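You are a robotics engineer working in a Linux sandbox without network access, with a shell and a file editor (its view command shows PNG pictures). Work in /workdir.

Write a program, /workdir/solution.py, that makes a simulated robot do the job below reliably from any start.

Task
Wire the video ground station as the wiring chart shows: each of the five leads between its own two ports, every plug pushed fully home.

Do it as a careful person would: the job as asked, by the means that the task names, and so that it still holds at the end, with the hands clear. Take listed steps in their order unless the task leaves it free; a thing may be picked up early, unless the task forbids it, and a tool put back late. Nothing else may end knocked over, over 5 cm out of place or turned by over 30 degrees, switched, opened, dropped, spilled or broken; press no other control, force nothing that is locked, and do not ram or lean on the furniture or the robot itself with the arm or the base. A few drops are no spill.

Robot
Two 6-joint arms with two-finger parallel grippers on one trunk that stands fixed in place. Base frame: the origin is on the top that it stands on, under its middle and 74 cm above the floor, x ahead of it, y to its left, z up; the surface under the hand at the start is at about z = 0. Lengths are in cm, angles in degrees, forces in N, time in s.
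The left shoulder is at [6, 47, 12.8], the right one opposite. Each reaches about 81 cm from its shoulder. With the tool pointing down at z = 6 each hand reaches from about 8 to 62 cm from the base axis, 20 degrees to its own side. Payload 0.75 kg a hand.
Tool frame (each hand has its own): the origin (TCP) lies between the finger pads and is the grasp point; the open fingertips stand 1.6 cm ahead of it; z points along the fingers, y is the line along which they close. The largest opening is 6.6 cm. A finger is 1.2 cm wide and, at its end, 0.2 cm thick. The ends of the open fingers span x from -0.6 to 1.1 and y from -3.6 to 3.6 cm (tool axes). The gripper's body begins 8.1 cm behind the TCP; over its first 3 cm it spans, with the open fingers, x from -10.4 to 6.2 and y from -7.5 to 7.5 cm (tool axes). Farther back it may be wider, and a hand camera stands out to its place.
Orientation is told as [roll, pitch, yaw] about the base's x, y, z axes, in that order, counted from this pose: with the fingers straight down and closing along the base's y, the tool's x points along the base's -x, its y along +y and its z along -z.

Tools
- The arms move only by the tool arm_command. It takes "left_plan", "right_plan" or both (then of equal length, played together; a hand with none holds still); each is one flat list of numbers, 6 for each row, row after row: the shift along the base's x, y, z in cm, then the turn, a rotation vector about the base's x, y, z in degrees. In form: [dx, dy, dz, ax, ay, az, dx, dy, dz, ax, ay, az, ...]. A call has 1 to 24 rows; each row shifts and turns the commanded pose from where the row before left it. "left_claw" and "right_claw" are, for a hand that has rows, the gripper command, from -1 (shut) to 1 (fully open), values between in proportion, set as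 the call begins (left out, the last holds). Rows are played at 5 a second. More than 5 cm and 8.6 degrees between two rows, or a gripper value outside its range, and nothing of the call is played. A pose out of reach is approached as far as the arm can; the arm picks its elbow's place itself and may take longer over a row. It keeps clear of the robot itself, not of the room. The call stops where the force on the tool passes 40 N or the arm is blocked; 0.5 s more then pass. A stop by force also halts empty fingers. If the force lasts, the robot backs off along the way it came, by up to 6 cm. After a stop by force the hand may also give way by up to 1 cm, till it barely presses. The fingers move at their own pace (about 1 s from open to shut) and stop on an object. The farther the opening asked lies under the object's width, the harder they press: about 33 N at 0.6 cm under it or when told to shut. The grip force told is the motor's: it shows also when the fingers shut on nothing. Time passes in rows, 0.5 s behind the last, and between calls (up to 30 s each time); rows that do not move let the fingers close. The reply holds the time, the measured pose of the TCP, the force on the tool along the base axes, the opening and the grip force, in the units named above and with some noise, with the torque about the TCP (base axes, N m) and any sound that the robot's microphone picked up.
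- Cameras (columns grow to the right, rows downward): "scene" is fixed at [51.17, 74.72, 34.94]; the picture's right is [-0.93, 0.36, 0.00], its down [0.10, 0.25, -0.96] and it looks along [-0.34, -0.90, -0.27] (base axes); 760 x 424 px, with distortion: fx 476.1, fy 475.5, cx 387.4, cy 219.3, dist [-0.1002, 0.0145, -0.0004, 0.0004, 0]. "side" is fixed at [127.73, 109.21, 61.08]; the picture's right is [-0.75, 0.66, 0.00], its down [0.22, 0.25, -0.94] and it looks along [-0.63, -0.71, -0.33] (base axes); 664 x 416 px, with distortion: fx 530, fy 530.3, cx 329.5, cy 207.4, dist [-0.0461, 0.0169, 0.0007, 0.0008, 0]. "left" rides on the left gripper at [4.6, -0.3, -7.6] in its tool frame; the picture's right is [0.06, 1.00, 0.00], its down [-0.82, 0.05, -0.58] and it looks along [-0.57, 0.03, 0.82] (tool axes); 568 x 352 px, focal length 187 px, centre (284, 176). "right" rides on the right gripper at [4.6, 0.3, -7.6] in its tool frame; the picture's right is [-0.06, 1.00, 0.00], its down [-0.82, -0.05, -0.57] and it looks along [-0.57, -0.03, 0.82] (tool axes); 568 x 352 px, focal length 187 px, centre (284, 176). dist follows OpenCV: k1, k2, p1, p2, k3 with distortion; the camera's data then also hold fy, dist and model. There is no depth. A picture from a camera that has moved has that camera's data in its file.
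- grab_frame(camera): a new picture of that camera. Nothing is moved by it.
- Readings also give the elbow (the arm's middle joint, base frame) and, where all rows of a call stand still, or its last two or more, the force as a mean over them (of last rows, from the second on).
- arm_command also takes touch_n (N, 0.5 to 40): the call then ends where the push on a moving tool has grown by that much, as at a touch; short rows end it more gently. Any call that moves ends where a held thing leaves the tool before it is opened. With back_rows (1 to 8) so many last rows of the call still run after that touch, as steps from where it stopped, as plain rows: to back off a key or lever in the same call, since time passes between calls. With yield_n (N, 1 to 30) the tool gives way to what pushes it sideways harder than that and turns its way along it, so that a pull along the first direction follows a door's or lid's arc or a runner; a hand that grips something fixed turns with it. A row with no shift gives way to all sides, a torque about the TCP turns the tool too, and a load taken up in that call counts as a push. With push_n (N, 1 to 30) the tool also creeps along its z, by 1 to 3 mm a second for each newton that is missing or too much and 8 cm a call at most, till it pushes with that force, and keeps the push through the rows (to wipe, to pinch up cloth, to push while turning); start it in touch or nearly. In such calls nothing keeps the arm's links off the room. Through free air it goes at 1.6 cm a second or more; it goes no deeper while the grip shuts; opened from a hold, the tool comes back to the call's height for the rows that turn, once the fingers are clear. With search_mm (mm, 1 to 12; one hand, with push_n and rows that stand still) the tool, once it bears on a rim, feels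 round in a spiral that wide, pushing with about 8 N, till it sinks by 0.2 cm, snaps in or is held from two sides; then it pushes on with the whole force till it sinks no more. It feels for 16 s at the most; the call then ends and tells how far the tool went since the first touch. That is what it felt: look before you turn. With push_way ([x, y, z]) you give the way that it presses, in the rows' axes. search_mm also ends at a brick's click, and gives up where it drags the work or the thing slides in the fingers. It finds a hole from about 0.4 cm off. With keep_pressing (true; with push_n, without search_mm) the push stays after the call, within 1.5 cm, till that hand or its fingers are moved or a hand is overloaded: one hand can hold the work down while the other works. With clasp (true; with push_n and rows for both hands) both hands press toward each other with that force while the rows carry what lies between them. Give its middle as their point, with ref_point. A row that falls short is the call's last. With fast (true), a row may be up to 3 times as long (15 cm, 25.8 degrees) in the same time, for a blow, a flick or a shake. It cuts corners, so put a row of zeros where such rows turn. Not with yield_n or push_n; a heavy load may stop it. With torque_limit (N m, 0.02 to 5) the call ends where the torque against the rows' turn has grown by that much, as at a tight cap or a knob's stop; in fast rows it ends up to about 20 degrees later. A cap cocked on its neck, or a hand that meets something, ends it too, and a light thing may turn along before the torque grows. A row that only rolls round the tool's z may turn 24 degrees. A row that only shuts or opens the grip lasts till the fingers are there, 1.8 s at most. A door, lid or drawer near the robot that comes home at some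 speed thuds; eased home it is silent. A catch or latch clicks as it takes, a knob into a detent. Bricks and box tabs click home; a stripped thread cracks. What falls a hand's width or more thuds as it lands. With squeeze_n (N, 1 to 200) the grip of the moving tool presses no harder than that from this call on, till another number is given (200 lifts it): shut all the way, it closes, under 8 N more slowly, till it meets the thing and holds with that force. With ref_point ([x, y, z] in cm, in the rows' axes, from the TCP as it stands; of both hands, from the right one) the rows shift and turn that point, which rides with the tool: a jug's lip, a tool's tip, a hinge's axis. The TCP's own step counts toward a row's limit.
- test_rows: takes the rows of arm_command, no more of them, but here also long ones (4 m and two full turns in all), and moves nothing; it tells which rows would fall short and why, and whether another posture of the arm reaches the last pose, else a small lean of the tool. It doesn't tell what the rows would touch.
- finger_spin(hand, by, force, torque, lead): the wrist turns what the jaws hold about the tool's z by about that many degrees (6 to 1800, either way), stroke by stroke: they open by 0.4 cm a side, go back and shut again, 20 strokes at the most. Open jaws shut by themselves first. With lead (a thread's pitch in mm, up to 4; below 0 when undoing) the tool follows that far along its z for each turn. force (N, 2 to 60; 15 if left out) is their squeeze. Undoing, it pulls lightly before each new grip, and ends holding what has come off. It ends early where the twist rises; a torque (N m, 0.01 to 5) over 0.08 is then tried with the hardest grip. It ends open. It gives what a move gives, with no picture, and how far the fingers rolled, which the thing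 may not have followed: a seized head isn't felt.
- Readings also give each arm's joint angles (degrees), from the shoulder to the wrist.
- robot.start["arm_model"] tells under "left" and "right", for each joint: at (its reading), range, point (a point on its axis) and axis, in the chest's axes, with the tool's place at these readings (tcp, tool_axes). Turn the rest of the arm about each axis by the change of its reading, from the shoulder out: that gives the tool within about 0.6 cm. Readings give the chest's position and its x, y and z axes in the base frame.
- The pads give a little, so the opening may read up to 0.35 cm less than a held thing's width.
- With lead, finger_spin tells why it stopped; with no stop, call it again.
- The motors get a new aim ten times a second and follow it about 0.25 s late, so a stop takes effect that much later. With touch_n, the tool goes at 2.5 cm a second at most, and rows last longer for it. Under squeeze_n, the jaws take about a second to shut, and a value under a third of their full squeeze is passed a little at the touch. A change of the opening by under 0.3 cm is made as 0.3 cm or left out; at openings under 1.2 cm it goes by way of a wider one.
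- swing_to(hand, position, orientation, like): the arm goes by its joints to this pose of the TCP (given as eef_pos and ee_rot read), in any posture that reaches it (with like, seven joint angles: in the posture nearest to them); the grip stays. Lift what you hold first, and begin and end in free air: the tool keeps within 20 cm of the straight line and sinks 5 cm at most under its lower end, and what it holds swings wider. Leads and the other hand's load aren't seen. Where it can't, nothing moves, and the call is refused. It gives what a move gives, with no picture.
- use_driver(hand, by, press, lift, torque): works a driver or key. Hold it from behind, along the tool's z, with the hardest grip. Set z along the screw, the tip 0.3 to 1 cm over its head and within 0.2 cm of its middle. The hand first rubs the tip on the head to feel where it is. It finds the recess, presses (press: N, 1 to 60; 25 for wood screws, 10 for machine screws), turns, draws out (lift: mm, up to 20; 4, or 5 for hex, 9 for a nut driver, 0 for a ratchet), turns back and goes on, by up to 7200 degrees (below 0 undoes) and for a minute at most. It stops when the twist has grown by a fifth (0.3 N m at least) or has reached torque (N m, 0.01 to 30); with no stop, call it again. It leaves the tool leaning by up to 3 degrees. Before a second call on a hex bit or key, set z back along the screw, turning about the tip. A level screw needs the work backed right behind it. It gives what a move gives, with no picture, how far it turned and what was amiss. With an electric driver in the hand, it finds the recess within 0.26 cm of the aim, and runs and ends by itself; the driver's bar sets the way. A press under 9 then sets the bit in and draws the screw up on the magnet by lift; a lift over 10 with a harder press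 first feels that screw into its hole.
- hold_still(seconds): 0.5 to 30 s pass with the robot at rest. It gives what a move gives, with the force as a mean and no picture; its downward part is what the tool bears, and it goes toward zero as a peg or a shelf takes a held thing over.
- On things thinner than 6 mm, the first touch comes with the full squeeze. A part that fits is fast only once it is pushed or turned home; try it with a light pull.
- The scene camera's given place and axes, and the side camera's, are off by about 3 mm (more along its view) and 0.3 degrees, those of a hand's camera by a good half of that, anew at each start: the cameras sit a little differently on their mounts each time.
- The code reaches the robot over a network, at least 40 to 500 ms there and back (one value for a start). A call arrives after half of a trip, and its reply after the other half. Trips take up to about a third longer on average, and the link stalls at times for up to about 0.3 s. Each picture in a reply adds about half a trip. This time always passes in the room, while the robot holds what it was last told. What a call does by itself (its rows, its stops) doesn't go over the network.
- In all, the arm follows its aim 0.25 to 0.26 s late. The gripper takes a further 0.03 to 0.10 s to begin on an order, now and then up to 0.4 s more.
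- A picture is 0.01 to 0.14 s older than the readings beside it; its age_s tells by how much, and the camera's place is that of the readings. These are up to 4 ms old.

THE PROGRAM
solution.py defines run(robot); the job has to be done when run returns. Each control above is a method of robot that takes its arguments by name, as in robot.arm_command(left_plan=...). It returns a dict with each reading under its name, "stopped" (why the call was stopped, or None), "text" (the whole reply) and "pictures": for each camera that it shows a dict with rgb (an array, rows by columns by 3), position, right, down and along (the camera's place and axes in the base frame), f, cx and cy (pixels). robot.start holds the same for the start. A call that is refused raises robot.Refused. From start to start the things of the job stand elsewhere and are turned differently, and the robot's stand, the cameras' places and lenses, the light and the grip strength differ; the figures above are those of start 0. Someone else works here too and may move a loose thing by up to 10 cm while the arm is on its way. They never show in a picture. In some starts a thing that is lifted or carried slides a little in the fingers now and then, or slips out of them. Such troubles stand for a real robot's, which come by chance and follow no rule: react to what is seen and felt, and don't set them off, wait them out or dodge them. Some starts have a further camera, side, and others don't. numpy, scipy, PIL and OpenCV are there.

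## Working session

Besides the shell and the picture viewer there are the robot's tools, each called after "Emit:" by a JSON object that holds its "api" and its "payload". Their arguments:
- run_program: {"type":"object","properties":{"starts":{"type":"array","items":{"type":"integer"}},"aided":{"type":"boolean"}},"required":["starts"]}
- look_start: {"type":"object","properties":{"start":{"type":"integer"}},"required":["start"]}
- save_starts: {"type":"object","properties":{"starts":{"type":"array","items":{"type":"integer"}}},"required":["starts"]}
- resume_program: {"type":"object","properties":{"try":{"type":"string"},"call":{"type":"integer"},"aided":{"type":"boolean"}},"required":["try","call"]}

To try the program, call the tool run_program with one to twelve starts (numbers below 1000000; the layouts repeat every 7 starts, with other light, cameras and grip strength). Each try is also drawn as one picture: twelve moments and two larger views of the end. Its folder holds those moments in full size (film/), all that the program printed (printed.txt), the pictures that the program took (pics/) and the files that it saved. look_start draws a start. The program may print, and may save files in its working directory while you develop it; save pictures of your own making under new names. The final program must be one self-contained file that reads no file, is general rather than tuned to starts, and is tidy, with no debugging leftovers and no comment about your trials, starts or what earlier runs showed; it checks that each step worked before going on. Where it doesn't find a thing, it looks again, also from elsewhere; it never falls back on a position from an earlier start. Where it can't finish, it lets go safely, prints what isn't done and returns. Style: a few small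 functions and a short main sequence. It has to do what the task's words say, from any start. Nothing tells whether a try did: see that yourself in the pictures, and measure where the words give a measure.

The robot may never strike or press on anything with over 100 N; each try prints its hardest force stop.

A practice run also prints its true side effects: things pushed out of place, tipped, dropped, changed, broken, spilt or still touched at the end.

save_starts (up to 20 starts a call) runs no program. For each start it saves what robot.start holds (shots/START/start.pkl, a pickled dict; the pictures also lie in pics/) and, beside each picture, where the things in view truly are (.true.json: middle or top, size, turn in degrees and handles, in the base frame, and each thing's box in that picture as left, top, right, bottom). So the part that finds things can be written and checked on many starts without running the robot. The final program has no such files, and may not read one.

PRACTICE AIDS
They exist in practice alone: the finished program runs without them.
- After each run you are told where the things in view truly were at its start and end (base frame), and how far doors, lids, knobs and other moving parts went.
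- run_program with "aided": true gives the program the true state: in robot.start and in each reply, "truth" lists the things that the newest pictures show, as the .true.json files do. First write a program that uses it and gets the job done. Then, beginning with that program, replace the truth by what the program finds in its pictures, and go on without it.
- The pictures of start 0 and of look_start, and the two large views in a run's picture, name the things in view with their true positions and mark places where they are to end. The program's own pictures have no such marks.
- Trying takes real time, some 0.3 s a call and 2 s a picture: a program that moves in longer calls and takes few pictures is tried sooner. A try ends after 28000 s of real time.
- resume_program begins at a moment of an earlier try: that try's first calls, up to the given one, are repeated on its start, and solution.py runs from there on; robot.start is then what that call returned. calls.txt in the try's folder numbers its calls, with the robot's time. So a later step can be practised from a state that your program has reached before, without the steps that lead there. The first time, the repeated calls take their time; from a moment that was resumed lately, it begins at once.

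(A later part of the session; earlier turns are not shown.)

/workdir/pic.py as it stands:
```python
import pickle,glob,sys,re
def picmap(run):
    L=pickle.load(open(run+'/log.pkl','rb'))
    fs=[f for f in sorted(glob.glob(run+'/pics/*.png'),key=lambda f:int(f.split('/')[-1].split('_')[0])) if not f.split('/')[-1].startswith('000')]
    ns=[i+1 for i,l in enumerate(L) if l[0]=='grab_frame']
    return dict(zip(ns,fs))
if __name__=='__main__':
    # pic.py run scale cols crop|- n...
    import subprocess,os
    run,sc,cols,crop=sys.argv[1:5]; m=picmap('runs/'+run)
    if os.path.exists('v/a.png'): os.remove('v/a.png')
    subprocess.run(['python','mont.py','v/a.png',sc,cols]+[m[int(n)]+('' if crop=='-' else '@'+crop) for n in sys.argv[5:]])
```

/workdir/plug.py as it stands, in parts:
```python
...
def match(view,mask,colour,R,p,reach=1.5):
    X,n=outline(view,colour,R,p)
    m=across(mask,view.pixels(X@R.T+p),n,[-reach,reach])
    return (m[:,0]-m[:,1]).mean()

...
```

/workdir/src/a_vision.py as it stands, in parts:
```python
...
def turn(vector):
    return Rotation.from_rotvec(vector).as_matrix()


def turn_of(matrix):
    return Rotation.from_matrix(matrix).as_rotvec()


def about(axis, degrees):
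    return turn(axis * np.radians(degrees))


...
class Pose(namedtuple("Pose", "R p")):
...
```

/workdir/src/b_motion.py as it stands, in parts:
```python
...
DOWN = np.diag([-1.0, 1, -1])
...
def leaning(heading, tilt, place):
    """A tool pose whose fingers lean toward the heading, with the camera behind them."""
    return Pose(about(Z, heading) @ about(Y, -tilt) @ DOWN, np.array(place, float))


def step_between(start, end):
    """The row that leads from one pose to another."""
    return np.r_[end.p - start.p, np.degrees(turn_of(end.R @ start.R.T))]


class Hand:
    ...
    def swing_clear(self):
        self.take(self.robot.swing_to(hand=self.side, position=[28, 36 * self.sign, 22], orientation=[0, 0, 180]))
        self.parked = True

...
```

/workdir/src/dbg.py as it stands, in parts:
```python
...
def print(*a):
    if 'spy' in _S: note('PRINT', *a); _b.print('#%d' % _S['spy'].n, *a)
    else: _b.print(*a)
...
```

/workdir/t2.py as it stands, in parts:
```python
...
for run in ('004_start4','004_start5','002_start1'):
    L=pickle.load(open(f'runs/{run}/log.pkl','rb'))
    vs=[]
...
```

```bash
cd /workdir && cat > leans.py <<'E'
import re,sys,numpy as np
np.set_printoptions(precision=2,suppress=True,linewidth=200)
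def vecs(l): return [np.array(v.replace(',',' ').split(),float) for v in re.findall(r'\[([-\d\.\s,e]+)\]',l)]
for run in sys.argv[1:]:
    L=open('runs/'+run+'/notes.txt').read().split('\n'); job='';cur=[];hand='';n=0;n0=0
    print('==',run)
    for l in L:
        if l.startswith('JOB'): job=' '.join(l.split()[1:4])
        m=re.match(r'  #(\d+) t=\d+ (\w)',l)
        if m: n=int(m[1]); hand=m[2]
        if l.startswith('lean'):
            if not cur: n0=n
            cur.append(vecs(l))
        if l.startswith('find_tip'):
            ft=l
        if l.startswith('depth'):
            P=np.array([c[0] for c in cur]); F=np.array([c[2] for c in cur]); k=np.argmax(P[:,0]>-0.08)
            print(f"{job:24s}{hand} #{n0} n={len(cur):2d} st{P[0]} in{P[k][1:]} end{P[-1]} F{F[-1].round(0)} -> {vecs(l)[0]} {ft[ft.index('TRUE')+5:] if 'TRUE' in ft else ''}")
        if l.startswith(('find_tip','depth','PRINT')) and not l.startswith('depth') and cur and cur[-1][0][0]<-0.3: cur=[]
        if l.startswith('depth'): cur=[]
        if l.startswith('at_port'): print('     ',l[:130])
E
python leans.py 007_start1 007_start4 | cut -c1-200
```

```text
== 007_start1
white hub 5             l #113 n=25 st[-0.61 -0.01  0.01] in[-0.1  -0.11] end[ 0.39  0.06 -0.11] F[-1.  1.  1.] -> [ 0.49 -0.    0.05] d=[-0.05 -0.08  0.03] yaw 177.0 pitch -2
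white hub 5             l #137 n=25 st[ 0.49 -0.    0.05] in[-0.    0.05] end[ 0.33 -0.05 -0.08] F[-3. -0.  3.] -> [0.43 0.01 0.05] d=[-0.02 -0.12 -0.01] yaw 179.0 pitch 0
white hub 5             l #169 n=25 st[0.43 0.01 0.05] in[0.01 0.05] end[ 0.29 -0.06 -0.11] F[-1.  1.  1.] -> [0.4  0.01 0.05] d=[-0.11 -0.02  0.02] yaw 179.0 pitch 1
white hub 5             l #207 n=26 st[ 0.4   0.01 -0.05] in[ 0.01 -0.05] end[ 0.32 -0.06 -0.16] F[-2.  4.  3.] -> [0.41 0.01 0.08] d=[-0.14 -0.11 -0.05] yaw 179.0 pitch -5
white hub 5             l #241 n=26 st[0.41 0.01 0.18] in[0.01 0.18] end[ 0.39  0.03 -0.05] F[-2.  2.  3.] -> [0.5  0.1  0.01] d=[-0.05 -0.04  0.02] yaw 178.0 pitch 0
white hub 5             l #313 n=26 st[0.5  0.1  0.01] in[0.1  0.01] end[ 0.83 -0.07  0.  ] F[15. 17. 11.] -> [0.87 0.   0.05] d=[-0.07 -0.04 -0.  ] yaw 178.0 pitch -1
      at_port 1.00 [-0.05  0.06  0.03] [14.84  6.13  3.63] hd 179.1 pitch -0.9 TRUE d=[-0.   -0.    0.03] yaw 179.0 pitch -1
white recorder 5        r #395 n=22 st[-0.47 -0.05 -0.04] in[ 0.04 -0.18] end[ 0.79  0.02 -0.03] F[18. -2. -6.] -> [0.96 0.02 0.04] d=[-0.11 -0.03  0.02] yaw 180.0 pitch 0
      at_port 1.00 [0.03 0.01 0.02] [13.34 -6.4   3.6 ] hd 180.3 pitch -0.0 TRUE d=[-0.08 -0.03 -0.  ] yaw 180.0 pitch 0
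red hub 12              r #459 n=29 st[-0.52 -0.22  0.35] in[ 0.11 -0.11] end[0.85 0.06 0.06] F[ -6. -12.  -2.] -> [ 1.   -0.02  0.09] d=[-0.   -0.03  0.07] yaw 180.0 pitch 1
      at_port 0.76 [0.03 0.   0.02] [14.76  1.99  3.62] hd 180.1 pitch -0.8 TRUE d=[-0.03 -0.04  0.02] yaw 180.0 pitch 1
red monitor 12          r #522 n=15 st[-0.58 -0.07  0.01] in[0.08 0.01] end[ 0.89  0.02 -0.01] F[17. -4.  3.] -> [ 1.04 -0.02  0.04] d=[-0.04 -0.02  0.03] yaw 180.0 pitch 1
      at_port 0.55 [0.07 0.01 0.03] [ 13.3 -17.6   3.6] hd 180.3 pitch -1.6 TRUE d=[-0.07 -0.02  0.  ] yaw 180.0 pitch 1
blue recorder OUT       r #576 n=19 st[-0.54  0.02  0.04] in[-0.02 -0.03] end[ 0.81  0.05 -0.04] F[20. -2.  4.] -> [0.97 0.01 0.02] d=[-0.12 -0.03  0.  ] yaw 180.0 pitch 1
      at_port 0.87 [0.04 0.01 0.02] [ 13.34 -10.8    3.6 ] hd 180.2 pitch 0.2 TRUE d=[-0.09 -0.02  0.  ] yaw 180.0 pitch 0
blue monitor VIDEO      r #635 n=19 st[-0.62  0.03 -0.01] in[-0.02  0.03] end[ 0.79 -0.01 -0.02] F[31. -6.  5.] -> [ 0.97 -0.01  0.01] d=[-0.12 -0.01  0.  ] yaw 180.0 pitch 0
      at_port 0.53 [ 0.04 -0.01  0.03] [ 13.33 -22.58   3.61] hd 180.3 pitch -0.6 TRUE d=[-0.09 -0.01  0.01] yaw 180.0 pitch 0
yellow recorder IN      l #696 n=30 st[-0.52  0.01  0.06] in[-0.02 -0.07] end[ 0.95 -0.03 -0.16] F[-1.  4.  3.] -> [ 0.95 -0.01  0.06] d=[-0.02 -0.09  0.06] yaw 179.0 pitch -1
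yellow recorder IN      l #725 n=30 st[ 0.95 -0.01  0.06] in[-0.01  0.06] end[ 0.68 -0.01 -0.19] F[-1.  3.  1.] -> [ 0.8  -0.01  0.07] d=[-0.05 -0.04 -0.05] yaw 178.0 pitch -3
yellow recorder IN      l #765 n=31 st[ 0.8  -0.01  0.07] in[-0.01  0.07] end[ 0.67 -0.01 -0.19] F[-3.  6.  3.] -> [ 0.78 -0.01  0.08] d=[-0.05 -0.03 -0.02] yaw 179.0 pitch -2
yellow recorder IN      l #810 n=31 st[ 0.78 -0.01 -0.02] in[-0.01 -0.02] end[ 0.75 -0.06 -0.19] F[ 1. -2.  4.] -> [0.78 0.01 0.09] d=[-0.12 -0.09 -0.12] yaw 179.0 pitch -5
green hub 9             l #849 n=24 st[0.78 0.01 0.19] in[0.01 0.19] end[ 0.94 -0.12  0.01] F[14. 15. -0.] -> [ 1.   -0.09  0.02] d=[-0.   -0.06 -0.01] yaw 179.0 pitch 2
      at_port 0.63 [ 0.06  0.04 -0.01] [14.73 10.34  3.59] hd 179.3 pitch 0.4 TRUE d=[-0.05 -0.08 -0.11] yaw 179.0 pitch 2
green receiver 9        l #1283 n=14 st[-0.56 -0.03 -0.04] in[-0.11  0.01] end[ 0.89 -0.13 -0.1 ] F[16. 14. 10.] -> [ 0.93 -0.02  0.12] d=[-0.05 -0.07 -0.07] yaw 179.0 pitch -1
      at_port 0.97 [0.05 0.01 0.01] [14.74 23.68  3.61] hd 179.6 pitch -0.2 TRUE d=[-0.05 -0.05  0.01] yaw 180.0 pitch -1
      at_port 0.97 [0.04 0.02 0.01] [14.74 23.67  3.61] hd 179.8 pitch -0.2 TRUE d=[-0.04 -0.06  0.01] yaw 180.0 pitch -1
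      at_port -0.00 [0. 0. 0.] [14.79 15.29  3.6 ] hd 180.0 pitch 0.0 TRUE d=[-4.9   0.06  3.  ] yaw 143.0 pitch 0
      at_port 0.67 [ 0.05  0.04 -0.01] [14.74 10.35  3.59] hd 178.9 pitch 0.3 TRUE d=[-0.05 -0.08 -0.01] yaw 179.0 pitch 1
      at_port 1.00 [-0.07  0.04  0.03] [14.86  6.15  3.63] hd 179.3 pitch -1.1 TRUE d=[ 0.02 -0.08  0.03] yaw 179.0 pitch -1
      at_port 0.67 [-0.01  0.02  0.02] [14.8   1.97  3.62] hd 179.7 pitch -0.2 TRUE d=[ 0.01 -0.06  0.02] yaw 179.0 pitch 0
      at_port 0.84 [-0.79 -0.02 -0.  ] [14.16 -2.27  3.58] hd 180.8 pitch -0.5 TRUE d=[-0.02  0.    0.08] yaw 181.0 pitch -3
green receiver 9        r #1340 n=27 st[-0.42  0.03  0.03] in[0.1  0.13] end[ 0.6   0.08 -0.01] F[ -7. -10.   2.] -> [0.73 0.01 0.13] d=[ 0.21 -0.01  0.21] yaw 181.0 pitch -2
green receiver 9        r #1367 n=30 st[0.73 0.01 0.13] in[0.01 0.13] end[1.11 0.06 0.07] F[-5. -6. -1.] -> [1.24 0.   0.15] d=[ 0.21 -0.03  0.25] yaw 180.0 pitch -1
green receiver 9        r #1407 n=30 st[1.24 0.   0.15] in[0.   0.15] end[1.09 0.09 0.02] F[-5. -6.  0.] -> [ 1.23 -0.01  0.14] d=[ 0.2  -0.03  0.19] yaw 180.0 pitch 0
green receiver 9        r #1449 n=28 st[ 1.23 -0.01  0.04] in[-0.01  0.04] end[ 0.41  0.14 -0.04] F[ -5. -10.   2.] -> [0.6  0.01 0.17] d=[ 0.24 -0.09  0.03] yaw 179.0 pitch -6
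== 007_start4
red hub 12              r #465 n=27 st[-0.63 -0.    0.07] in[-0.03  0.11] end[1.14 0.01 0.05] F[16. -6.  2.] -> [ 1.04  0.03 -0.05] d=[-0.02 -0.04  0.07] yaw 180.0 pitch 1
      at_port 0.67 [0.01 0.02 0.02] [13.81  1.61  3.6 ] hd 180.3 pitch -0.6 TRUE d=[-0.01 -0.04 -0.  ] yaw 180.0 pitch 1
red monitor 12          r #538 n=14 st[-0.38  0.02 -0.04] in[-0.02  0.  ] end[ 1.08 -0.03  0.02] F[15. -1.  2.] -> [ 0.96 -0.01  0.07] d=[-0.04 -0.04 -0.03] yaw 180.0 pitch -1
      at_port 0.51 [ 0.02 -0.02  0.03] [ 14.   -19.17   3.63] hd 180.1 pitch -1.6 TRUE d=[-0.02 -0.02  0.03] yaw 180.0 pitch -1
blue recorder OUT       r #587 n=25 st[-0.5  -0.04 -0.05] in[ 0. -0.] end[1.17 0.03 0.13] F[-4. -5.  3.] -> [1.03 0.02 0.11] d=[-0.07 -0.04  0.09] yaw 180.0 pitch 0
      at_port 0.84 [0.01 0.   0.03] [ 14.01 -12.39   3.63] hd 180.1 pitch -0.4 TRUE d=[ 0.05 -0.05  0.03] yaw 180.0 pitch 0
blue monitor VIDEO      r #640 n=13 st[-0.6  -0.02 -0.03] in[-0.07 -0.05] end[ 1.02 -0.   -0.  ] F[15. -2.  0.] -> [0.94 0.01 0.01] d=[-0.09 -0.04  0.01] yaw 180.0 pitch 0
      at_port 0.48 [ 0.02 -0.02  0.06] [ 14.   -24.16   3.66] hd 179.9 pitch -1.8 TRUE d=[-0.06 -0.02  0.06] yaw 180.0 pitch 0
yellow recorder IN      l #944 n=30 st[-0.51  0.    0.03] in[ 0.03 -0.08] end[0.83 0.12 0.15] F[-6. 11. -2.] -> [0.8  0.04 0.05] d=[-0.06 -0.02  0.02] yaw 183.0 pitch 2
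yellow recorder IN      l #973 n=30 st[0.8  0.04 0.05] in[0.04 0.05] end[0.9  0.12 0.13] F[-5. 11. -3.] -> [0.85 0.04 0.05] d=[-0.03 -0.03 -0.01] yaw 183.0 pitch 2
yellow recorder IN      l #1012 n=29 st[0.85 0.04 0.05] in[0.04 0.05] end[0.25 0.05 0.02] F[-7. 16.  1.] -> [ 0.19 -0.06  0.03] d=[-0.06 -0.06  0.01] yaw 182.0 pitch 3
yellow recorder IN      l #1052 n=30 st[ 0.19 -0.06 -0.07] in[-0.06 -0.07] end[ 0.23  0.07 -0.05] F[-6. 13.  0.] -> [ 0.19 -0.14 -0.03] d=[-0.07 -0.08  0.05] yaw 181.0 pitch -3
yellow receiver VIDEO   l #1093 n=19 st[ 0.19 -0.14  0.07] in[-0.14  0.07] end[1.42 0.14 0.08] F[ 16. -15.  -0.] -> [ 1.36 -0.01  0.05] d=[-0.02 -0.02  0.03] yaw 180.0 pitch 0
      at_port 0.91 [-0.03  0.01  0.02] [13.8  14.93  3.59] hd 180.3 pitch -1.2 TRUE d=[-0.03 -0.03 -0.  ] yaw 180.0 pitch 0
yellow recorder IN      l #1199 n=30 st[-0.55  0.02 -0.01] in[0.2  0.19] end[0.8  0.14 0.1 ] F[-6. 10.  0.] -> [0.87 0.02 0.15] d=[ 0.18 -0.03  0.17] yaw 182.0 pitch -1
yellow recorder IN      l #1228 n=21 st[0.87 0.02 0.15] in[0.02 0.15] end[0.   0.09 0.1 ] F[10.  2.  9.] -> [ 0.03 -0.11  0.13] d=[ 0.21 -0.03  0.12] yaw 181.0 pitch -2
yellow recorder IN      l #1282 n=31 st[-0.44 -0.04 -0.03] in[-0.05  0.03] end[0.84 0.07 0.06] F[-6. 11.  1.] -> [0.74 0.01 0.12] d=[ 0.19 -0.02  0.15] yaw 182.0 pitch 3
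yellow recorder IN      l #1312 n=28 st[0.74 0.01 0.02] in[0.01 0.02] end[0.9  0.11 0.11] F[-6.  9. -2.] -> [0.82 0.01 0.15] d=[ 0.2  -0.01  0.15] yaw 183.0 pitch -2
yellow recorder IN      l #1350 n=32 st[0.82 0.01 0.25] in[0.01 0.25] end[1.07 0.06 0.11] F[-6. 13. -1.] -> [ 1.   -0.09  0.09] d=[-0.08 -0.02  0.06] yaw 182.0 pitch 1
yellow recorder IN      l #1435 n=33 st[ 1.   -0.09  0.09] in[-0.09  0.09] end[1.14 0.01 0.17] F[-9. 16.  0.] -> [ 0.7  -0.03  0.09] d=[-0.19  0.03  0.01] yaw 183.0 pitch 2
yellow recorder IN      l #1480 n=46 st[ 0.7  -0.03  0.09] in[-0.03  0.09] end[0.96 0.07 0.07] F[ 4.  1. -2.] -> [0.67 0.03 0.1 ] d=[-0.17  0.03  0.19] yaw 176.0 pitch -1
yellow recorder IN      l #1535 n=31 st[0.67 0.03 0.  ] in[0.03 0.  ] end[ 0.78  0.02 -0.01] F[-7. 10.  0.] -> [ 0.68 -0.01  0.15] d=[-0.2   0.02  0.14] yaw 184.0 pitch -5
yellow recorder IN      l #1573 n=31 st[ 0.68 -0.01  0.25] in[-0.01  0.25] end[0.7  0.03 0.06] F[-7. 11. -1.] -> [0.77 0.01 0.17] d=[0.21 0.05 0.09] yaw 183.0 pitch -3
yellow recorder IN      l #1769 n=31 st[0.77 0.01 0.17] in[0.01 0.17] end[0.86 0.   0.05] F[-8. 13. -0.] -> [ 0.73 -0.01  0.11] d=[0.18 0.06 0.09] yaw 185.0 pitch 0
yellow recorder IN      l #1808 n=31 st[ 0.73 -0.01  0.11] in[-0.01  0.11] end[ 0.92 -0.01  0.12] F[-7. 13. -2.] -> [ 0.63 -0.05  0.03] d=[-0.03  0.1   0.17] yaw 185.0 pitch 3
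yellow recorder IN      l #1845 n=31 st[ 0.63 -0.05 -0.07] in[-0.05 -0.07] end[ 0.83 -0.11  0.23] F[-7. 11. -0.] -> [ 0.35 -0.03  0.1 ] d=[-0.06  0.16  0.21] yaw 186.0 pitch 0
green hub 9             l #1889 n=22 st[ 0.35 -0.03  0.2 ] in[-0.03  0.2 ] end[ 1.28  0.14 -0.01] F[ 18. -18. -10.] -> [ 1.08  0.02 -0.26] d=[-0.24 -0.04 -0.06] yaw 181.0 pitch 0
      at_port 0.69 [ 0.01 -0.01 -0.  ] [13.78 10.04  3.57] hd 180.7 pitch 0.0 TRUE d=[-0.05 -0.01 -0.03] yaw 181.0 pitch 0
green receiver 9        l #1985 n=14 st[-0.53 -0.03 -0.07] in[ 0.1  -0.01] end[ 1.18  0.11 -0.02] F[ 18. -13.  -7.] -> [ 1.08 -0.05 -0.04] d=[-0.17  0.02 -0.05] yaw 181.0 pitch 1
      at_port 0.95 [ 0.09 -0.03  0.02] [13.64 23.36  3.59] hd 180.6 pitch -0.6 TRUE d=[-0.19  0.01 -0.01] yaw 181.0 pitch 0
      at_port 0.96 [ 0.08 -0.03  0.02] [13.65 23.36  3.59] hd 180.9 pitch -1.0 TRUE d=[-0.17  0.   -0.01] yaw 181.0 pitch 0
      at_port 0.92 [-0.05  0.03  0.02] [13.81 14.91  3.6 ] hd 179.8 pitch -1.5 TRUE d=[-0.01 -0.05  0.  ] yaw 180.0 pitch 0
      at_port 0.72 [ 0.01 -0.01 -0.  ] [13.78 10.05  3.57] hd 180.3 pitch -0.3 TRUE d=[-0.05 -0.01 -0.03] yaw 181.0 pitch 0
      at_port 0.01 [-0.33 -0.01  0.  ] [14.13  5.84  3.58] hd 179.7 pitch 0.0 TRUE d=[-7.24  4.59  3.08] yaw 191.0 pitch 0
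      at_port 0.76 [-0.07  0.05  0.01] [13.89  1.58  3.59] hd 179.2 pitch -1.2 TRUE d=[-0.03 -0.07  0.09] yaw 179.0 pitch -2
      at_port 0.00 [-0.5 -0.   0. ] [14.52 -3.88  3.6 ] hd 180.0 pitch 0.0 TRUE d=[-8.59  2.06  2.8 ] yaw 233.0 pitch 9
      at_port 0.12 [-0.88 -0.03 -0.  ] [14.9  -7.96  3.6 ] hd 180.3 pitch 0.1 TRUE d=[-10.37   0.48   3.1 ] yaw 218.0 pitch 0
      at_port 0.89 [0.02 0.01 0.01] [ 14.   -12.4    3.61] hd 180.1 pitch 0.1 TRUE d=[-0.06 -0.06  0.01] yaw 180.0 pitch 0
      at_port 0.62 [ 0.   -0.03  0.02] [ 14.01 -19.15   3.62] hd 180.8 pitch -1.4 TRUE d=[-0.   -0.01  0.02] yaw 181.0 pitch -1
      at_port 0.64 [ 0.01 -0.02  0.03] [ 14.   -24.16   3.63] hd 180.1 pitch -0.7 TRUE d=[-0.06 -0.02  0.03] yaw 180.0 pitch 0
yellow recorder IN      r #2317 n=27 st[-0.63 -0.    0.05] in[-0.08 -0.01] end[ 1.45 -0.01 -0.09] F[17. -6.  5.] -> [ 1.35 -0.    0.15] d=[ 0.05 -0.05  0.02] yaw 180.0 pitch -2
      at_port 0.72 [-0.02 -0.02  0.02] [14.05 -3.87  3.62] hd 180.1 pitch -1.1 TRUE d=[ 0.03 -0.03  0.12] yaw 180.0 pitch -1
      at_port 0.97 [-0.06 -0.01  0.01] [13.79 23.35  3.59] hd 180.9 pitch -0.9 TRUE d=[-0.04 -0.01 -0.01] yaw 181.0 pitch 0
      at_port 0.91 [-0.04  0.03  0.02] [13.8  14.9   3.59] hd 179.9 pitch -1.1 TRUE d=[-0.02 -0.05 -0.01] yaw 180.0 pitch 0
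      at_port 0.72 [ 0. -0. -0.] [13.78 10.04  3.57] hd 180.4 pitch -0.3 TRUE d=[-0.04 -0.02 -0.03] yaw 181.0 pitch 0
      at_port 0.04 [-0.32 -0.01 -0.  ] [14.13  5.85  3.57] hd 179.9 pitch 0.1 TRUE d=[-7.45  5.09  3.07] yaw 187.0 pitch 0
      at_port 0.75 [-0.08  0.08  0.02] [13.9   1.55  3.59] hd 178.4 pitch -1.0 TRUE d=[-0.03 -0.    0.09] yaw 178.0 pitch -3
      at_port 0.76 [-0.04 -0.01  0.02] [14.07 -3.87  3.62] hd 180.3 pitch -1.3 TRUE d=[ 0.05 -0.03  0.12] yaw 180.0 pitch -1
      at_port 0.17 [-0.89 -0.05  0.  ] [14.91 -7.93  3.6 ] hd 180.4 pitch 0.0 TRUE d=[-10.26   0.51   3.1 ] yaw 212.0 pitch 0
      at_port 0.80 [0.01 0.01 0.02] [ 14.01 -12.39   3.62] hd 180.4 pitch -0.9 TRUE d=[-0.05 -0.05  0.02] yaw 180.0 pitch 0
      at_port 0.51 [ 0.03 -0.05  0.03] [ 13.99 -19.13   3.63] hd 181.3 pitch -1.7 TRUE d=[-0.03  0.01  0.03] yaw 181.0 pitch -1
      at_port 0.50 [ 0.01 -0.03  0.05] [ 14.01 -24.16   3.65] hd 180.1 pitch -2.0 TRUE d=[-0.06 -0.02  0.05] yaw 180.0 pitch 0
```

```bash
cd /workdir && python - <<'E'
import pickle,numpy as np,glob
np.set_printoptions(precision=2,suppress=True,linewidth=220)
L=pickle.load(open('runs/007_start1/log.pkl','rb'))
S=np.zeros(6)
for i in range(85,113):
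    n,k,r=L[i]
    if n!='arm_command': continue
    S+=np.reshape(k['left_plan'],(-1,6)).sum(0)
    print(i+1,S,r['left_eef_pos'],r['left_joint angles'],r['left_contact_force'],r['left_torque'],r['stopped'] or '')
for f in sorted(glob.glob('runs/00[2-6]*/log.pkl')):
    L=pickle.load(open(f,'rb')); print(f,sum('push_n' in l[1] for l in L))
E
```

```text
88 [0. 0. 0. 0. 0. 0.] [20.25, 1.29, 7.22] [64.7, 35.3, 0.0, 70.4, 19.4, 85.8, -118.6] [-1.1, 3.5, 1.1] [0.16, 0.04, -0.05] 
89 [ 2.01 -1.2  -1.6  -0.4  10.55  0.04] [22.28, -0.15, 6.11] [60.3, 44.9, 0.0, 58.5, 27.5, 94.3, -122.1] [1.4, -1.6, 2.8] [0.16, 0.07, -0.09] 
91 [ 2.17 -0.88 -3.42 -0.47 10.93  0.  ] [22.31, 0.16, 4.25] [60.0, 45.6, 0.0, 60.8, 27.7, 91.9, -124.1] [0.6, -1.8, 2.1] [0.14, 0.06, -0.11] 
93 [ 2.3  -0.91 -4.57 -0.41 10.82  0.34] [22.41, 0.0, 3.11] [60.0, 46.7, 0.0, 61.1, 27.7, 90.5, -124.6] [0.8, -1.8, 2.6] [0.15, 0.03, -0.07] 
94 [ 2.3  -0.91 -4.69 -0.41 10.82  0.34] [22.41, 0.01, 3.07] [60.0, 46.7, 0.0, 61.2, 27.7, 90.5, -124.6] [0.5, -1.3, 2.4] [0.12, 0.08, -0.11] 
95 [ 2.3  -0.91 -4.81 -0.41 10.82  0.34] [22.45, 0.0, 2.87] [60.0, 46.9, 0.0, 61.2, 27.8, 90.2, -124.7] [0.2, -1.5, 1.6] [0.14, 0.09, -0.06] 
96 [ 2.3  -0.91 -4.93 -0.41 10.82  0.34] [22.45, 0.01, 2.71] [60.0, 47.1, 0.0, 61.2, 27.8, 90.2, -124.7] [0.0, -1.6, 1.5] [0.13, 0.08, -0.11] 
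97 [ 2.3  -0.91 -5.05 -0.41 10.82  0.34] [22.46, 0.01, 2.71] [59.9, 47.1, 0.0, 61.3, 28.0, 90.1, -124.8] [3.3, -3.2, 5.5] [0.27, 0.03, -0.09] 
98 [ 2.3  -0.91 -5.17 -0.41 10.82  0.34] [22.46, 0.01, 2.71] [59.8, 47.1, 0.0, 61.3, 28.0, 90.1, -124.8] [0.5, 0.4, 7.7] [0.24, 0.04, -0.06] 
99 [ 2.3  -0.91 -5.07 -0.41 10.82  0.34] [22.46, 0.01, 2.71] [59.8, 47.1, 0.0, 61.4, 28.1, 90.1, -124.8] [3.7, -4.7, 8.4] [0.25, 0.01, -0.08] 
100 [ 2.3  -0.91 -5.07 -0.41 10.82  0.34] [22.53, 0.09, 2.7] [59.7, 47.0, 0.0, 61.4, 28.1, 90.2, -124.5] [0.5, -1.1, 6.7] [0.11, 0.01, -0.08] 
102 [-1.21  4.97 -2.02 -0.45 10.67 -1.68] [19.09, 6.01, 5.71] [60.0, 31.5, 0.0, 83.7, 27.3, 84.7, -129.4] [1.2, -1.4, 2.3] [0.11, 0.1, -0.07] 
104 [-3.83  4.82 -2.01 -0.44 10.96 -1.16] [16.68, 6.0, 4.72] [62.5, 31.2, 0.0, 86.7, 28.5, 82.5, -127.7] [4.9, -7.9, -2.7] [0.13, 0.04, -0.13] 
105 [-4.18  4.6  -0.95 -1.7  10.4  -1.11] [16.41, 5.83, 5.8] [62.8, 29.6, 0.0, 87.1, 28.8, 82.3, -127.5] [4.2, -8.5, -2.0] [0.16, 0.03, -0.1] 
107 [-4.09  4.68 -1.   -1.67 10.36 -1.12] [16.38, 5.87, 5.68] [62.8, 29.5, 0.0, 87.5, 28.8, 82.0, -127.6] [3.0, -6.7, -1.9] [0.12, 0.09, -0.11] 
108 [-4.09  4.6  -0.87 -1.53 10.44 -1.07] [16.36, 5.88, 5.76] [62.9, 29.4, 0.0, 87.4, 28.6, 82.1, -127.5] [4.4, -8.3, -2.5] [0.13, 0.05, -0.14] 
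109 [-4.08  4.5  -0.83 -1.48 10.62 -0.87] [16.43, 5.62, 6.04] [63.0, 29.4, 0.0, 86.8, 28.8, 82.3, -127.0] [3.5, -6.9, -0.6] [0.12, 0.01, -0.11] 
110 [-4.13  4.66 -1.06 -1.16 10.89 -1.02] [16.42, 5.86, 5.94] [62.8, 29.4, 0.0, 87.2, 28.8, 82.4, -127.3] [3.5, -5.7, 1.3] [0.14, 0.05, -0.09] 
111 [-4.18  4.59 -1.2  -1.1  10.86 -1.12] [16.45, 5.72, 5.88] [62.8, 29.7, 0.0, 86.7, 28.8, 82.5, -127.4] [4.2, -5.5, -0.4] [0.13, 0.06, -0.11] 
112 [-4.25  4.65 -1.28 -0.97 10.84 -0.97] [16.32, 5.83, 5.64] [62.9, 29.7, 0.0, 87.3, 28.9, 82.2, -127.5] [3.0, -5.6, 0.1] [0.13, 0.07, -0.14] 
113 [-4.19  4.6  -1.11 -1.   10.72 -0.92] [16.49, 5.79, 5.81] [62.8, 29.8, 0.0, 86.8, 28.8, 82.6, -127.4] [2.9, -6.4, -0.1] [0.17, 0.03, -0.15] 
runs/002_start1/log.pkl 0
runs/003_start1/log.pkl 0
runs/004_start4/log.pkl 0
runs/004_start5/log.pkl 0
runs/005_start2/log.pkl 0
runs/005_start4/log.pkl 0
runs/005_start6/log.pkl 0
runs/006_start2/log.pkl 0
runs/006_start4/log.pkl 0
runs/006_start6/log.pkl 0
```

```bash
cd /workdir && python - <<'E'
import pickle,numpy as np,glob
np.set_printoptions(precision=2,suppress=True,linewidth=220)
L=pickle.load(open('runs/007_start1/log.pkl','rb'))
S=np.zeros(6)
for i in range(112,140):
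    n,k,r=L[i]
    if n!='arm_command': continue
    S+=np.reshape(k['left_plan'],(-1,6)).sum(0)
    print(i+1,S,r['left_eef_pos'],r['left_joint angles'],r['left_contact_force'],r['left_torque'],r['stopped'] or '')
print(L[136][2]['text'])
s=pickle.load(open(glob.glob('shots/*/start.pkl')[0],'rb')); print(s['arm_model'])
E
```

```text
113 [ 0.06 -0.05  0.16 -0.03 -0.12  0.05] [16.49, 5.79, 5.81] [62.8, 29.8, 0.0, 86.8, 28.8, 82.6, -127.4] [2.9, -6.4, -0.1] [0.17, 0.03, -0.15] 
114 [-0.25 -0.04  0.17 -0.07 -0.24  0.21] [16.17, 5.84, 5.6] [63.1, 29.7, 0.0, 87.3, 28.8, 82.2, -126.7] [4.3, -8.0, -1.7] [0.08, 0.11, -0.08] 
115 [-0.55 -0.07  0.34 -0.58 -0.36 -0.14] [15.96, 5.88, 5.7] [63.4, 29.1, 0.0, 88.0, 28.8, 81.4, -127.0] [5.0, -7.7, -2.0] [0.12, 0.05, -0.07] 
116 [-0.84 -0.13  0.42 -0.6  -0.08 -0.29] [15.91, 5.89, 5.71] [63.4, 29.0, 0.0, 88.1, 28.8, 81.4, -127.0] [4.4, -6.0, -3.2] [0.08, -0.16, -0.02] 
117 [-1.14 -0.21  0.48 -0.53  0.19 -0.49] [15.88, 5.92, 5.7] [63.4, 29.0, 0.0, 88.3, 28.9, 81.4, -126.8] [7.1, -8.8, -4.2] [0.15, -0.05, -0.12] 
118 [-1.44 -0.31  0.56 -0.62  0.37 -0.79] [15.86, 5.93, 5.72] [63.4, 28.9, 0.0, 88.3, 28.9, 81.4, -126.7] [4.5, -1.5, -6.6] [-0.14, -0.16, 0.14] 
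119 [-1.73 -0.43  0.61 -0.79  0.54 -1.23] [15.86, 5.94, 5.73] [63.5, 28.9, 0.0, 88.4, 28.9, 81.4, -126.7] [6.0, -1.9, -6.3] [0.09, -0.15, -0.03] 
120 [-2.03 -0.56  0.65 -0.96  0.72 -1.58] [15.84, 5.92, 5.84] [63.5, 28.9, 0.0, 88.1, 28.9, 81.6, -126.8] [2.8, 3.9, -9.3] [-0.18, -0.36, 0.15] 
121 [-2.33 -0.66  0.65 -1.06  0.9  -1.78] [15.84, 5.91, 5.85] [63.5, 28.9, 0.0, 88.1, 28.9, 81.7, -127.0] [4.1, 4.0, -8.3] [0.02, -0.4, 0.0] 
122 [-2.62 -0.76  0.63 -1.09  1.07 -1.73] [15.76, 5.88, 5.84] [63.6, 28.9, 0.0, 88.1, 28.9, 81.6, -127.2] [6.4, 2.9, -6.6] [0.16, -0.25, -0.23] 
123 [-2.92 -0.83  0.62 -0.96  1.25 -1.48] [15.74, 5.85, 5.84] [63.6, 28.9, 0.0, 88.1, 29.0, 81.5, -127.2] [9.8, 2.0, -3.8] [0.23, -0.25, -0.28] 
124 [-3.21 -0.86  0.62 -0.74  1.33 -1.28] [15.73, 5.86, 5.84] [63.6, 28.8, 0.0, 88.2, 29.0, 81.5, -126.9] [11.6, 1.8, -3.0] [0.1, -0.13, -0.23] 
125 [-3.51 -0.91  0.61 -0.68  1.4  -1.38] [15.73, 5.87, 5.84] [63.6, 28.8, 0.0, 88.2, 29.0, 81.5, -126.6] [12.5, 0.4, -0.9] [0.23, -0.13, -0.33] 
126 [-3.81 -0.97  0.6  -0.78  1.48 -1.68] [15.72, 5.89, 5.84] [63.6, 28.7, 0.0, 88.4, 29.1, 81.3, -126.5] [13.8, 0.0, -1.3] [0.27, -0.21, -0.33] 
127 [-4.11 -1.04  0.6  -0.86  1.65 -2.18] [15.72, 5.9, 5.85] [63.6, 28.7, 0.0, 88.4, 29.1, 81.3, -126.5] [14.2, 1.3, -1.2] [0.26, -0.14, -0.32] 
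128 [-4.41 -1.13  0.58 -0.85  1.83 -2.73] [15.71, 5.89, 5.84] [63.6, 28.7, 0.0, 88.5, 29.1, 81.3, -126.5] [10.7, 10.5, -4.7] [-0.03, -0.41, -0.12] 
129 [-4.7  -1.21  0.57 -0.85  2.   -3.27] [15.71, 5.89, 5.85] [63.6, 28.7, 0.0, 88.4, 29.1, 81.3, -126.7] [9.8, 13.2, -5.0] [-0.04, -0.45, -0.1] 
130 [-5.   -1.28  0.56 -0.77  2.17 -3.67] [15.71, 5.88, 5.85] [63.6, 28.8, 0.0, 88.2, 29.0, 81.6, -126.8] [10.1, 16.0, -4.7] [-0.09, -0.27, -0.1] 
131 [-5.3  -1.35  0.54 -0.79  2.25 -3.82] [15.7, 5.88, 5.86] [63.6, 28.8, 0.0, 88.2, 29.0, 81.6, -126.8] [11.4, 15.2, -3.1] [-0.07, -0.23, -0.13] 
132 [-5.6  -1.42  0.51 -0.81  2.32 -3.97] [15.69, 5.89, 5.86] [63.6, 28.8, 0.0, 88.2, 29.0, 81.6, -126.9] [14.1, 13.4, -2.1] [0.15, -0.18, -0.29] 
133 [-5.9  -1.49  0.49 -0.84  2.4  -3.92] [15.55, 5.86, 5.87] [63.8, 28.8, 0.0, 88.2, 29.0, 81.6, -127.2] [16.4, 14.9, 4.2] [0.23, -0.34, -0.43] 
134 [-6.19 -1.54  0.45 -0.72  2.48 -3.47] [15.53, 5.87, 5.86] [63.8, 28.8, 0.0, 88.2, 29.0, 81.6, -127.1] [16.5, 12.3, 4.3] [0.25, -0.17, -0.47] 
135 [-6.49 -1.6   0.43 -0.68  2.46 -3.17] [15.5, 5.86, 5.83] [63.8, 28.8, 0.0, 88.3, 29.1, 81.5, -126.9] [20.4, 13.7, 5.3] [0.43, -0.2, -0.62] 
136 [-6.79 -1.64  0.43 -0.63  2.44 -3.06] [15.5, 5.84, 5.77] [63.9, 28.8, 0.0, 88.5, 29.2, 81.2, -126.7] [20.7, 14.4, 5.0] [0.22, -0.05, -0.58] 
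137 [-7.09 -1.67  0.43 -0.64  2.42 -3.31] [15.49, 5.73, 5.7] [63.9, 29.0, 0.0, 88.3, 29.2, 81.1, -126.6] [2.0, -5.4, 0.6] [-0.02, 0.03, 0.0] stopped in row 2 (left hand): the arm was blocked; the commanded pose is now the measured one
140 [-6.17 -1.54  0.53 -0.78 -0.97 -0.63] [16.53, 6.01, 5.29] [63.5, 28.1, 0.0, 89.5, 27.0, 78.6, -124.0] [4.1, -7.5, -3.1] [0.14, 0.05, -0.11] 
t: 167.9
left_eef_pos: [15.49, 5.73, 5.7]
left_ee_rot: [-0.7, -33.2, 179.1]
left_contact_force: [2.0, -5.4, 0.6]
left_torque: [-0.02, 0.03, 0.0]
left_opening: 1.66
left_grasp_force: 32.6
left_joint angles: [63.9, 29.0, 0.0, 88.3, 29.2, 81.1, -126.6]
left_elbow: [14.72, 29.3, 36.18]
right_eef_pos: [28.12, -36.28, 22.86]
right_ee_rot: [-0.4, 4.6, -176.9]
right_contact_force: [0.6, 0.5, 0.4]
right_torque: [0.01, 0.0, -0.03]
right_opening: 6.56
right_grasp_force: 0.1
right_joint angles: [27.1, -24.3, 0.0, 114.0, -1.5, 85.9, -156.0]
right_elbow: [-0.19, -50.19, 42.59]
left joints allow a turn about the tool's z of: [40.0, -300.0]
chest position: [-0.01, 0.0, 12.81]
chest axes: [[1.0, 0.0, 0.0], [0.0, 1.0, 0.0], [0.0, 0.0, 1.0]]
stops so far: 1
stopped in row 2 (left hand): the arm was blocked; the commanded pose is now the measured one
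{'left': {'at': [60.28, 15.6, 0.0, 58.52, 0.0, 106.78, 59.99], 'range': [[-175.0, 175.0], [-104.0, 70.0], [0.0, 0.0], [2.0, 178.0], [-175.0, 175.0], [-105.0, 126.0], [-175.0, 175.0]], 'point': [[6.0, 47.0, -4.8], [6.0, 47.0, 0.0], [6.0, 47.0, 0.0], [12.84, 35.01, 27.3], [22.38, 18.31, 32.77], [27.15, 9.95, 35.51], [27.07, 10.1, 25.03]], 'axis': [[0.0, 0.0, -1.0], [0.8685, 0.4958, 0.0], [0.0, 0.0, 0.0], [0.8685, 0.4958, 0.0], [-0.4769, 0.8353, -0.2736], [0.8685, 0.4958, -0.0001], [0.0079, -0.0137, 0.9999]], 'slides': [False, False, False, False, False, False, False], 'tcp': [27.0, 10.23, 15.53], 'tool_axes': [[-1.0, 0.0043, 0.0071], [0.0044, 0.9999, 0.0136], [-0.0071, 0.0137, -0.9999]]}, 'right': {'at': [52.3, 19.11, 0.0, 60.85, 0.01, 101.02, 51.97], 'range': [[-175.0, 175.0], [-104.0, 70.0], [0.0, 0.0], [2.0, 178.0], [-175.0, 175.0], [-105.0, 126.0], [-175.0, 175.0]], 'point': [[6.0, -47.0, -4.8], [6.0, -47.0, 0.0], [6.0, -47.0, 0.0], [15.45, -34.78, 26.4], [27.49, -19.19, 29.89], [33.51, -11.4, 31.63], [33.4, -11.54, 21.16]], 'axis': [[0.0, 0.0, 1.0], [-0.7913, 0.6115, 0.0], [0.0, 0.0, 0.0], [-0.7913, 0.6115, 0.0], [0.6021, 0.7791, 0.1743], [-0.7913, 0.6115, 0.0002], [-0.0107, -0.0135, -0.9999]], 'slides': [False, False, False, False, False, False, False], 'tcp': [33.3, -11.67, 11.66], 'tool_axes': [[-0.9999, -0.0049, 0.0099], [-0.0051, 0.9999, -0.0135], [-0.0099, -0.0135, -0.9999]]}}
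```

```bash
cd /workdir && ls shots; cat > jm.py <<'E'
exec(open('off.py').read())
import glob
JN=[0,1,3,4,5,6]
class Model:
    def __init__(s,m):
        s.at=np.array(m['at'])[JN]; s.point=np.array(m['point'])[JN]+[0,0,12.8]; s.axis=np.array(m['axis'])[JN]; s.axis/=np.linalg.norm(s.axis,axis=1)[:,None]
        s.tool=Pose(turn(turn_of(np.array(m['tool_axes']).T)),np.array(m['tcp'])+[0,0,12.8])
    def fk(s,q):
        T=Pose(np.eye(3),np.zeros(3)); A=[];P=[]
        for a,p,d in zip(s.axis,s.point,q-s.at):
            A.append(T.R@a);P.append(T(p)); R=about(a,d); T=T@Pose(R,p-R@p)
        T=T@s.tool; A=np.array(A);P=np.array(P)
        return T,np.c_[np.cross(A,T.p-P)*np.pi/180,A].T   # per degree -> cm, deg
    def ik(s,q,step):
        T0=s.fk(q)[0]; goal=Pose(turn(np.radians(step[3:]))@T0.R,T0.p+step[:3]); q=q.copy()
        for _ in range(6):
            T,J=s.fk(q); q=q+np.linalg.solve(J,step_between(T,goal))
        return q
def rd(r,side): return Pose(Rotation.from_euler('xyz',r[side+'_ee_rot'],degrees=True).as_matrix()@DOWN,np.array(r[side+'_eef_pos']))
def track(run,side):
    st=int(run.split('start')[1]); M=Model(pickle.load(open(f'shots/{st}/start.pkl','rb'))['arm_model'][side])
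    L=pickle.load(open(f'runs/{run}/log.pkl','rb')); cmd=None; out=[]
    for i,(n,k,r) in enumerate(L):
        if n=='swing_to' and k['hand']==side: cmd=leaning(180,0,k['position'])
        if n!='arm_command' or side+'_plan' not in k or cmd is None: continue
        rows=np.reshape(k[side+'_plan'],(-1,6)); before=cmd
        for row in rows: cmd=Pose(turn(np.radians(row[3:]))@cmd.R,cmd.p+row[:3])
        now=rd(r,side); q=np.array(r[side+'_joint angles'])[JN]; T,J=M.fk(q)
        lag=step_between(now,cmd); e=M.ik(q,lag)-q if np.linalg.norm(lag[:3])<12 else np.full(6,np.nan)
        Jm=J.copy(); Jm[:3]*=180/np.pi/100
        tau=-Jm.T@np.r_[r[side+'_contact_force'],r[side+'_torque']]
        out.append(dict(n=i+1,q=q,e=e,tau=tau,lag=lag,stop=r['stopped'],fkerr=step_between(T,now),J=Jm,F=np.r_[r[side+'_contact_force'],r[side+'_torque']],rows=rows,now=now,text=r['text']))
        if r['stopped']: cmd=now
    return M,out
if __name__=='__main__':
    import matplotlib; matplotlib.use('Agg'); import matplotlib.pyplot as plt
    fig,ax=plt.subplots(4,6,figsize=(20,12))
    for a,(run,side) in zip(ax,(('007_start1','left'),('007_start1','right'),('007_start4','left'),('007_start0','right'))):
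        M,O=track(run,side); print(run,side,np.median([o['fkerr'] for o in O],0),np.std([o['fkerr'] for o in O],0))
        for o in O:
            if o['stop']: print('  ',o['n'],o['lag'],o['e'],o['stop'][:60])
        O=[o for o in O if not o['stop']]
        E=np.array([o['e'] for o in O]);T=np.array([o['tau'] for o in O])
        for j in range(6): a[j].plot(E[:,j],T[:,j],'.',ms=2); a[j].grid(); a[j].set_xlim(*np.nanquantile(E[:,j],[.005,.995]))
    plt.tight_layout(); plt.savefig('v/a.png',dpi=80)
E
rm v/a.png; python jm.py | cut -c1-220 | head -70
```

```text
0
1
10
11
12
13
2
3
4
5
6
7
8
9Traceback (most recent call last):
  File "/workdir/jm.py", line 36, in <module>
    import matplotlib; matplotlib.use('Agg'); import matplotlib.pyplot as plt
    ^^^^^^^^^^^^^^^^^
ModuleNotFoundError: No module named 'matplotlib'
```

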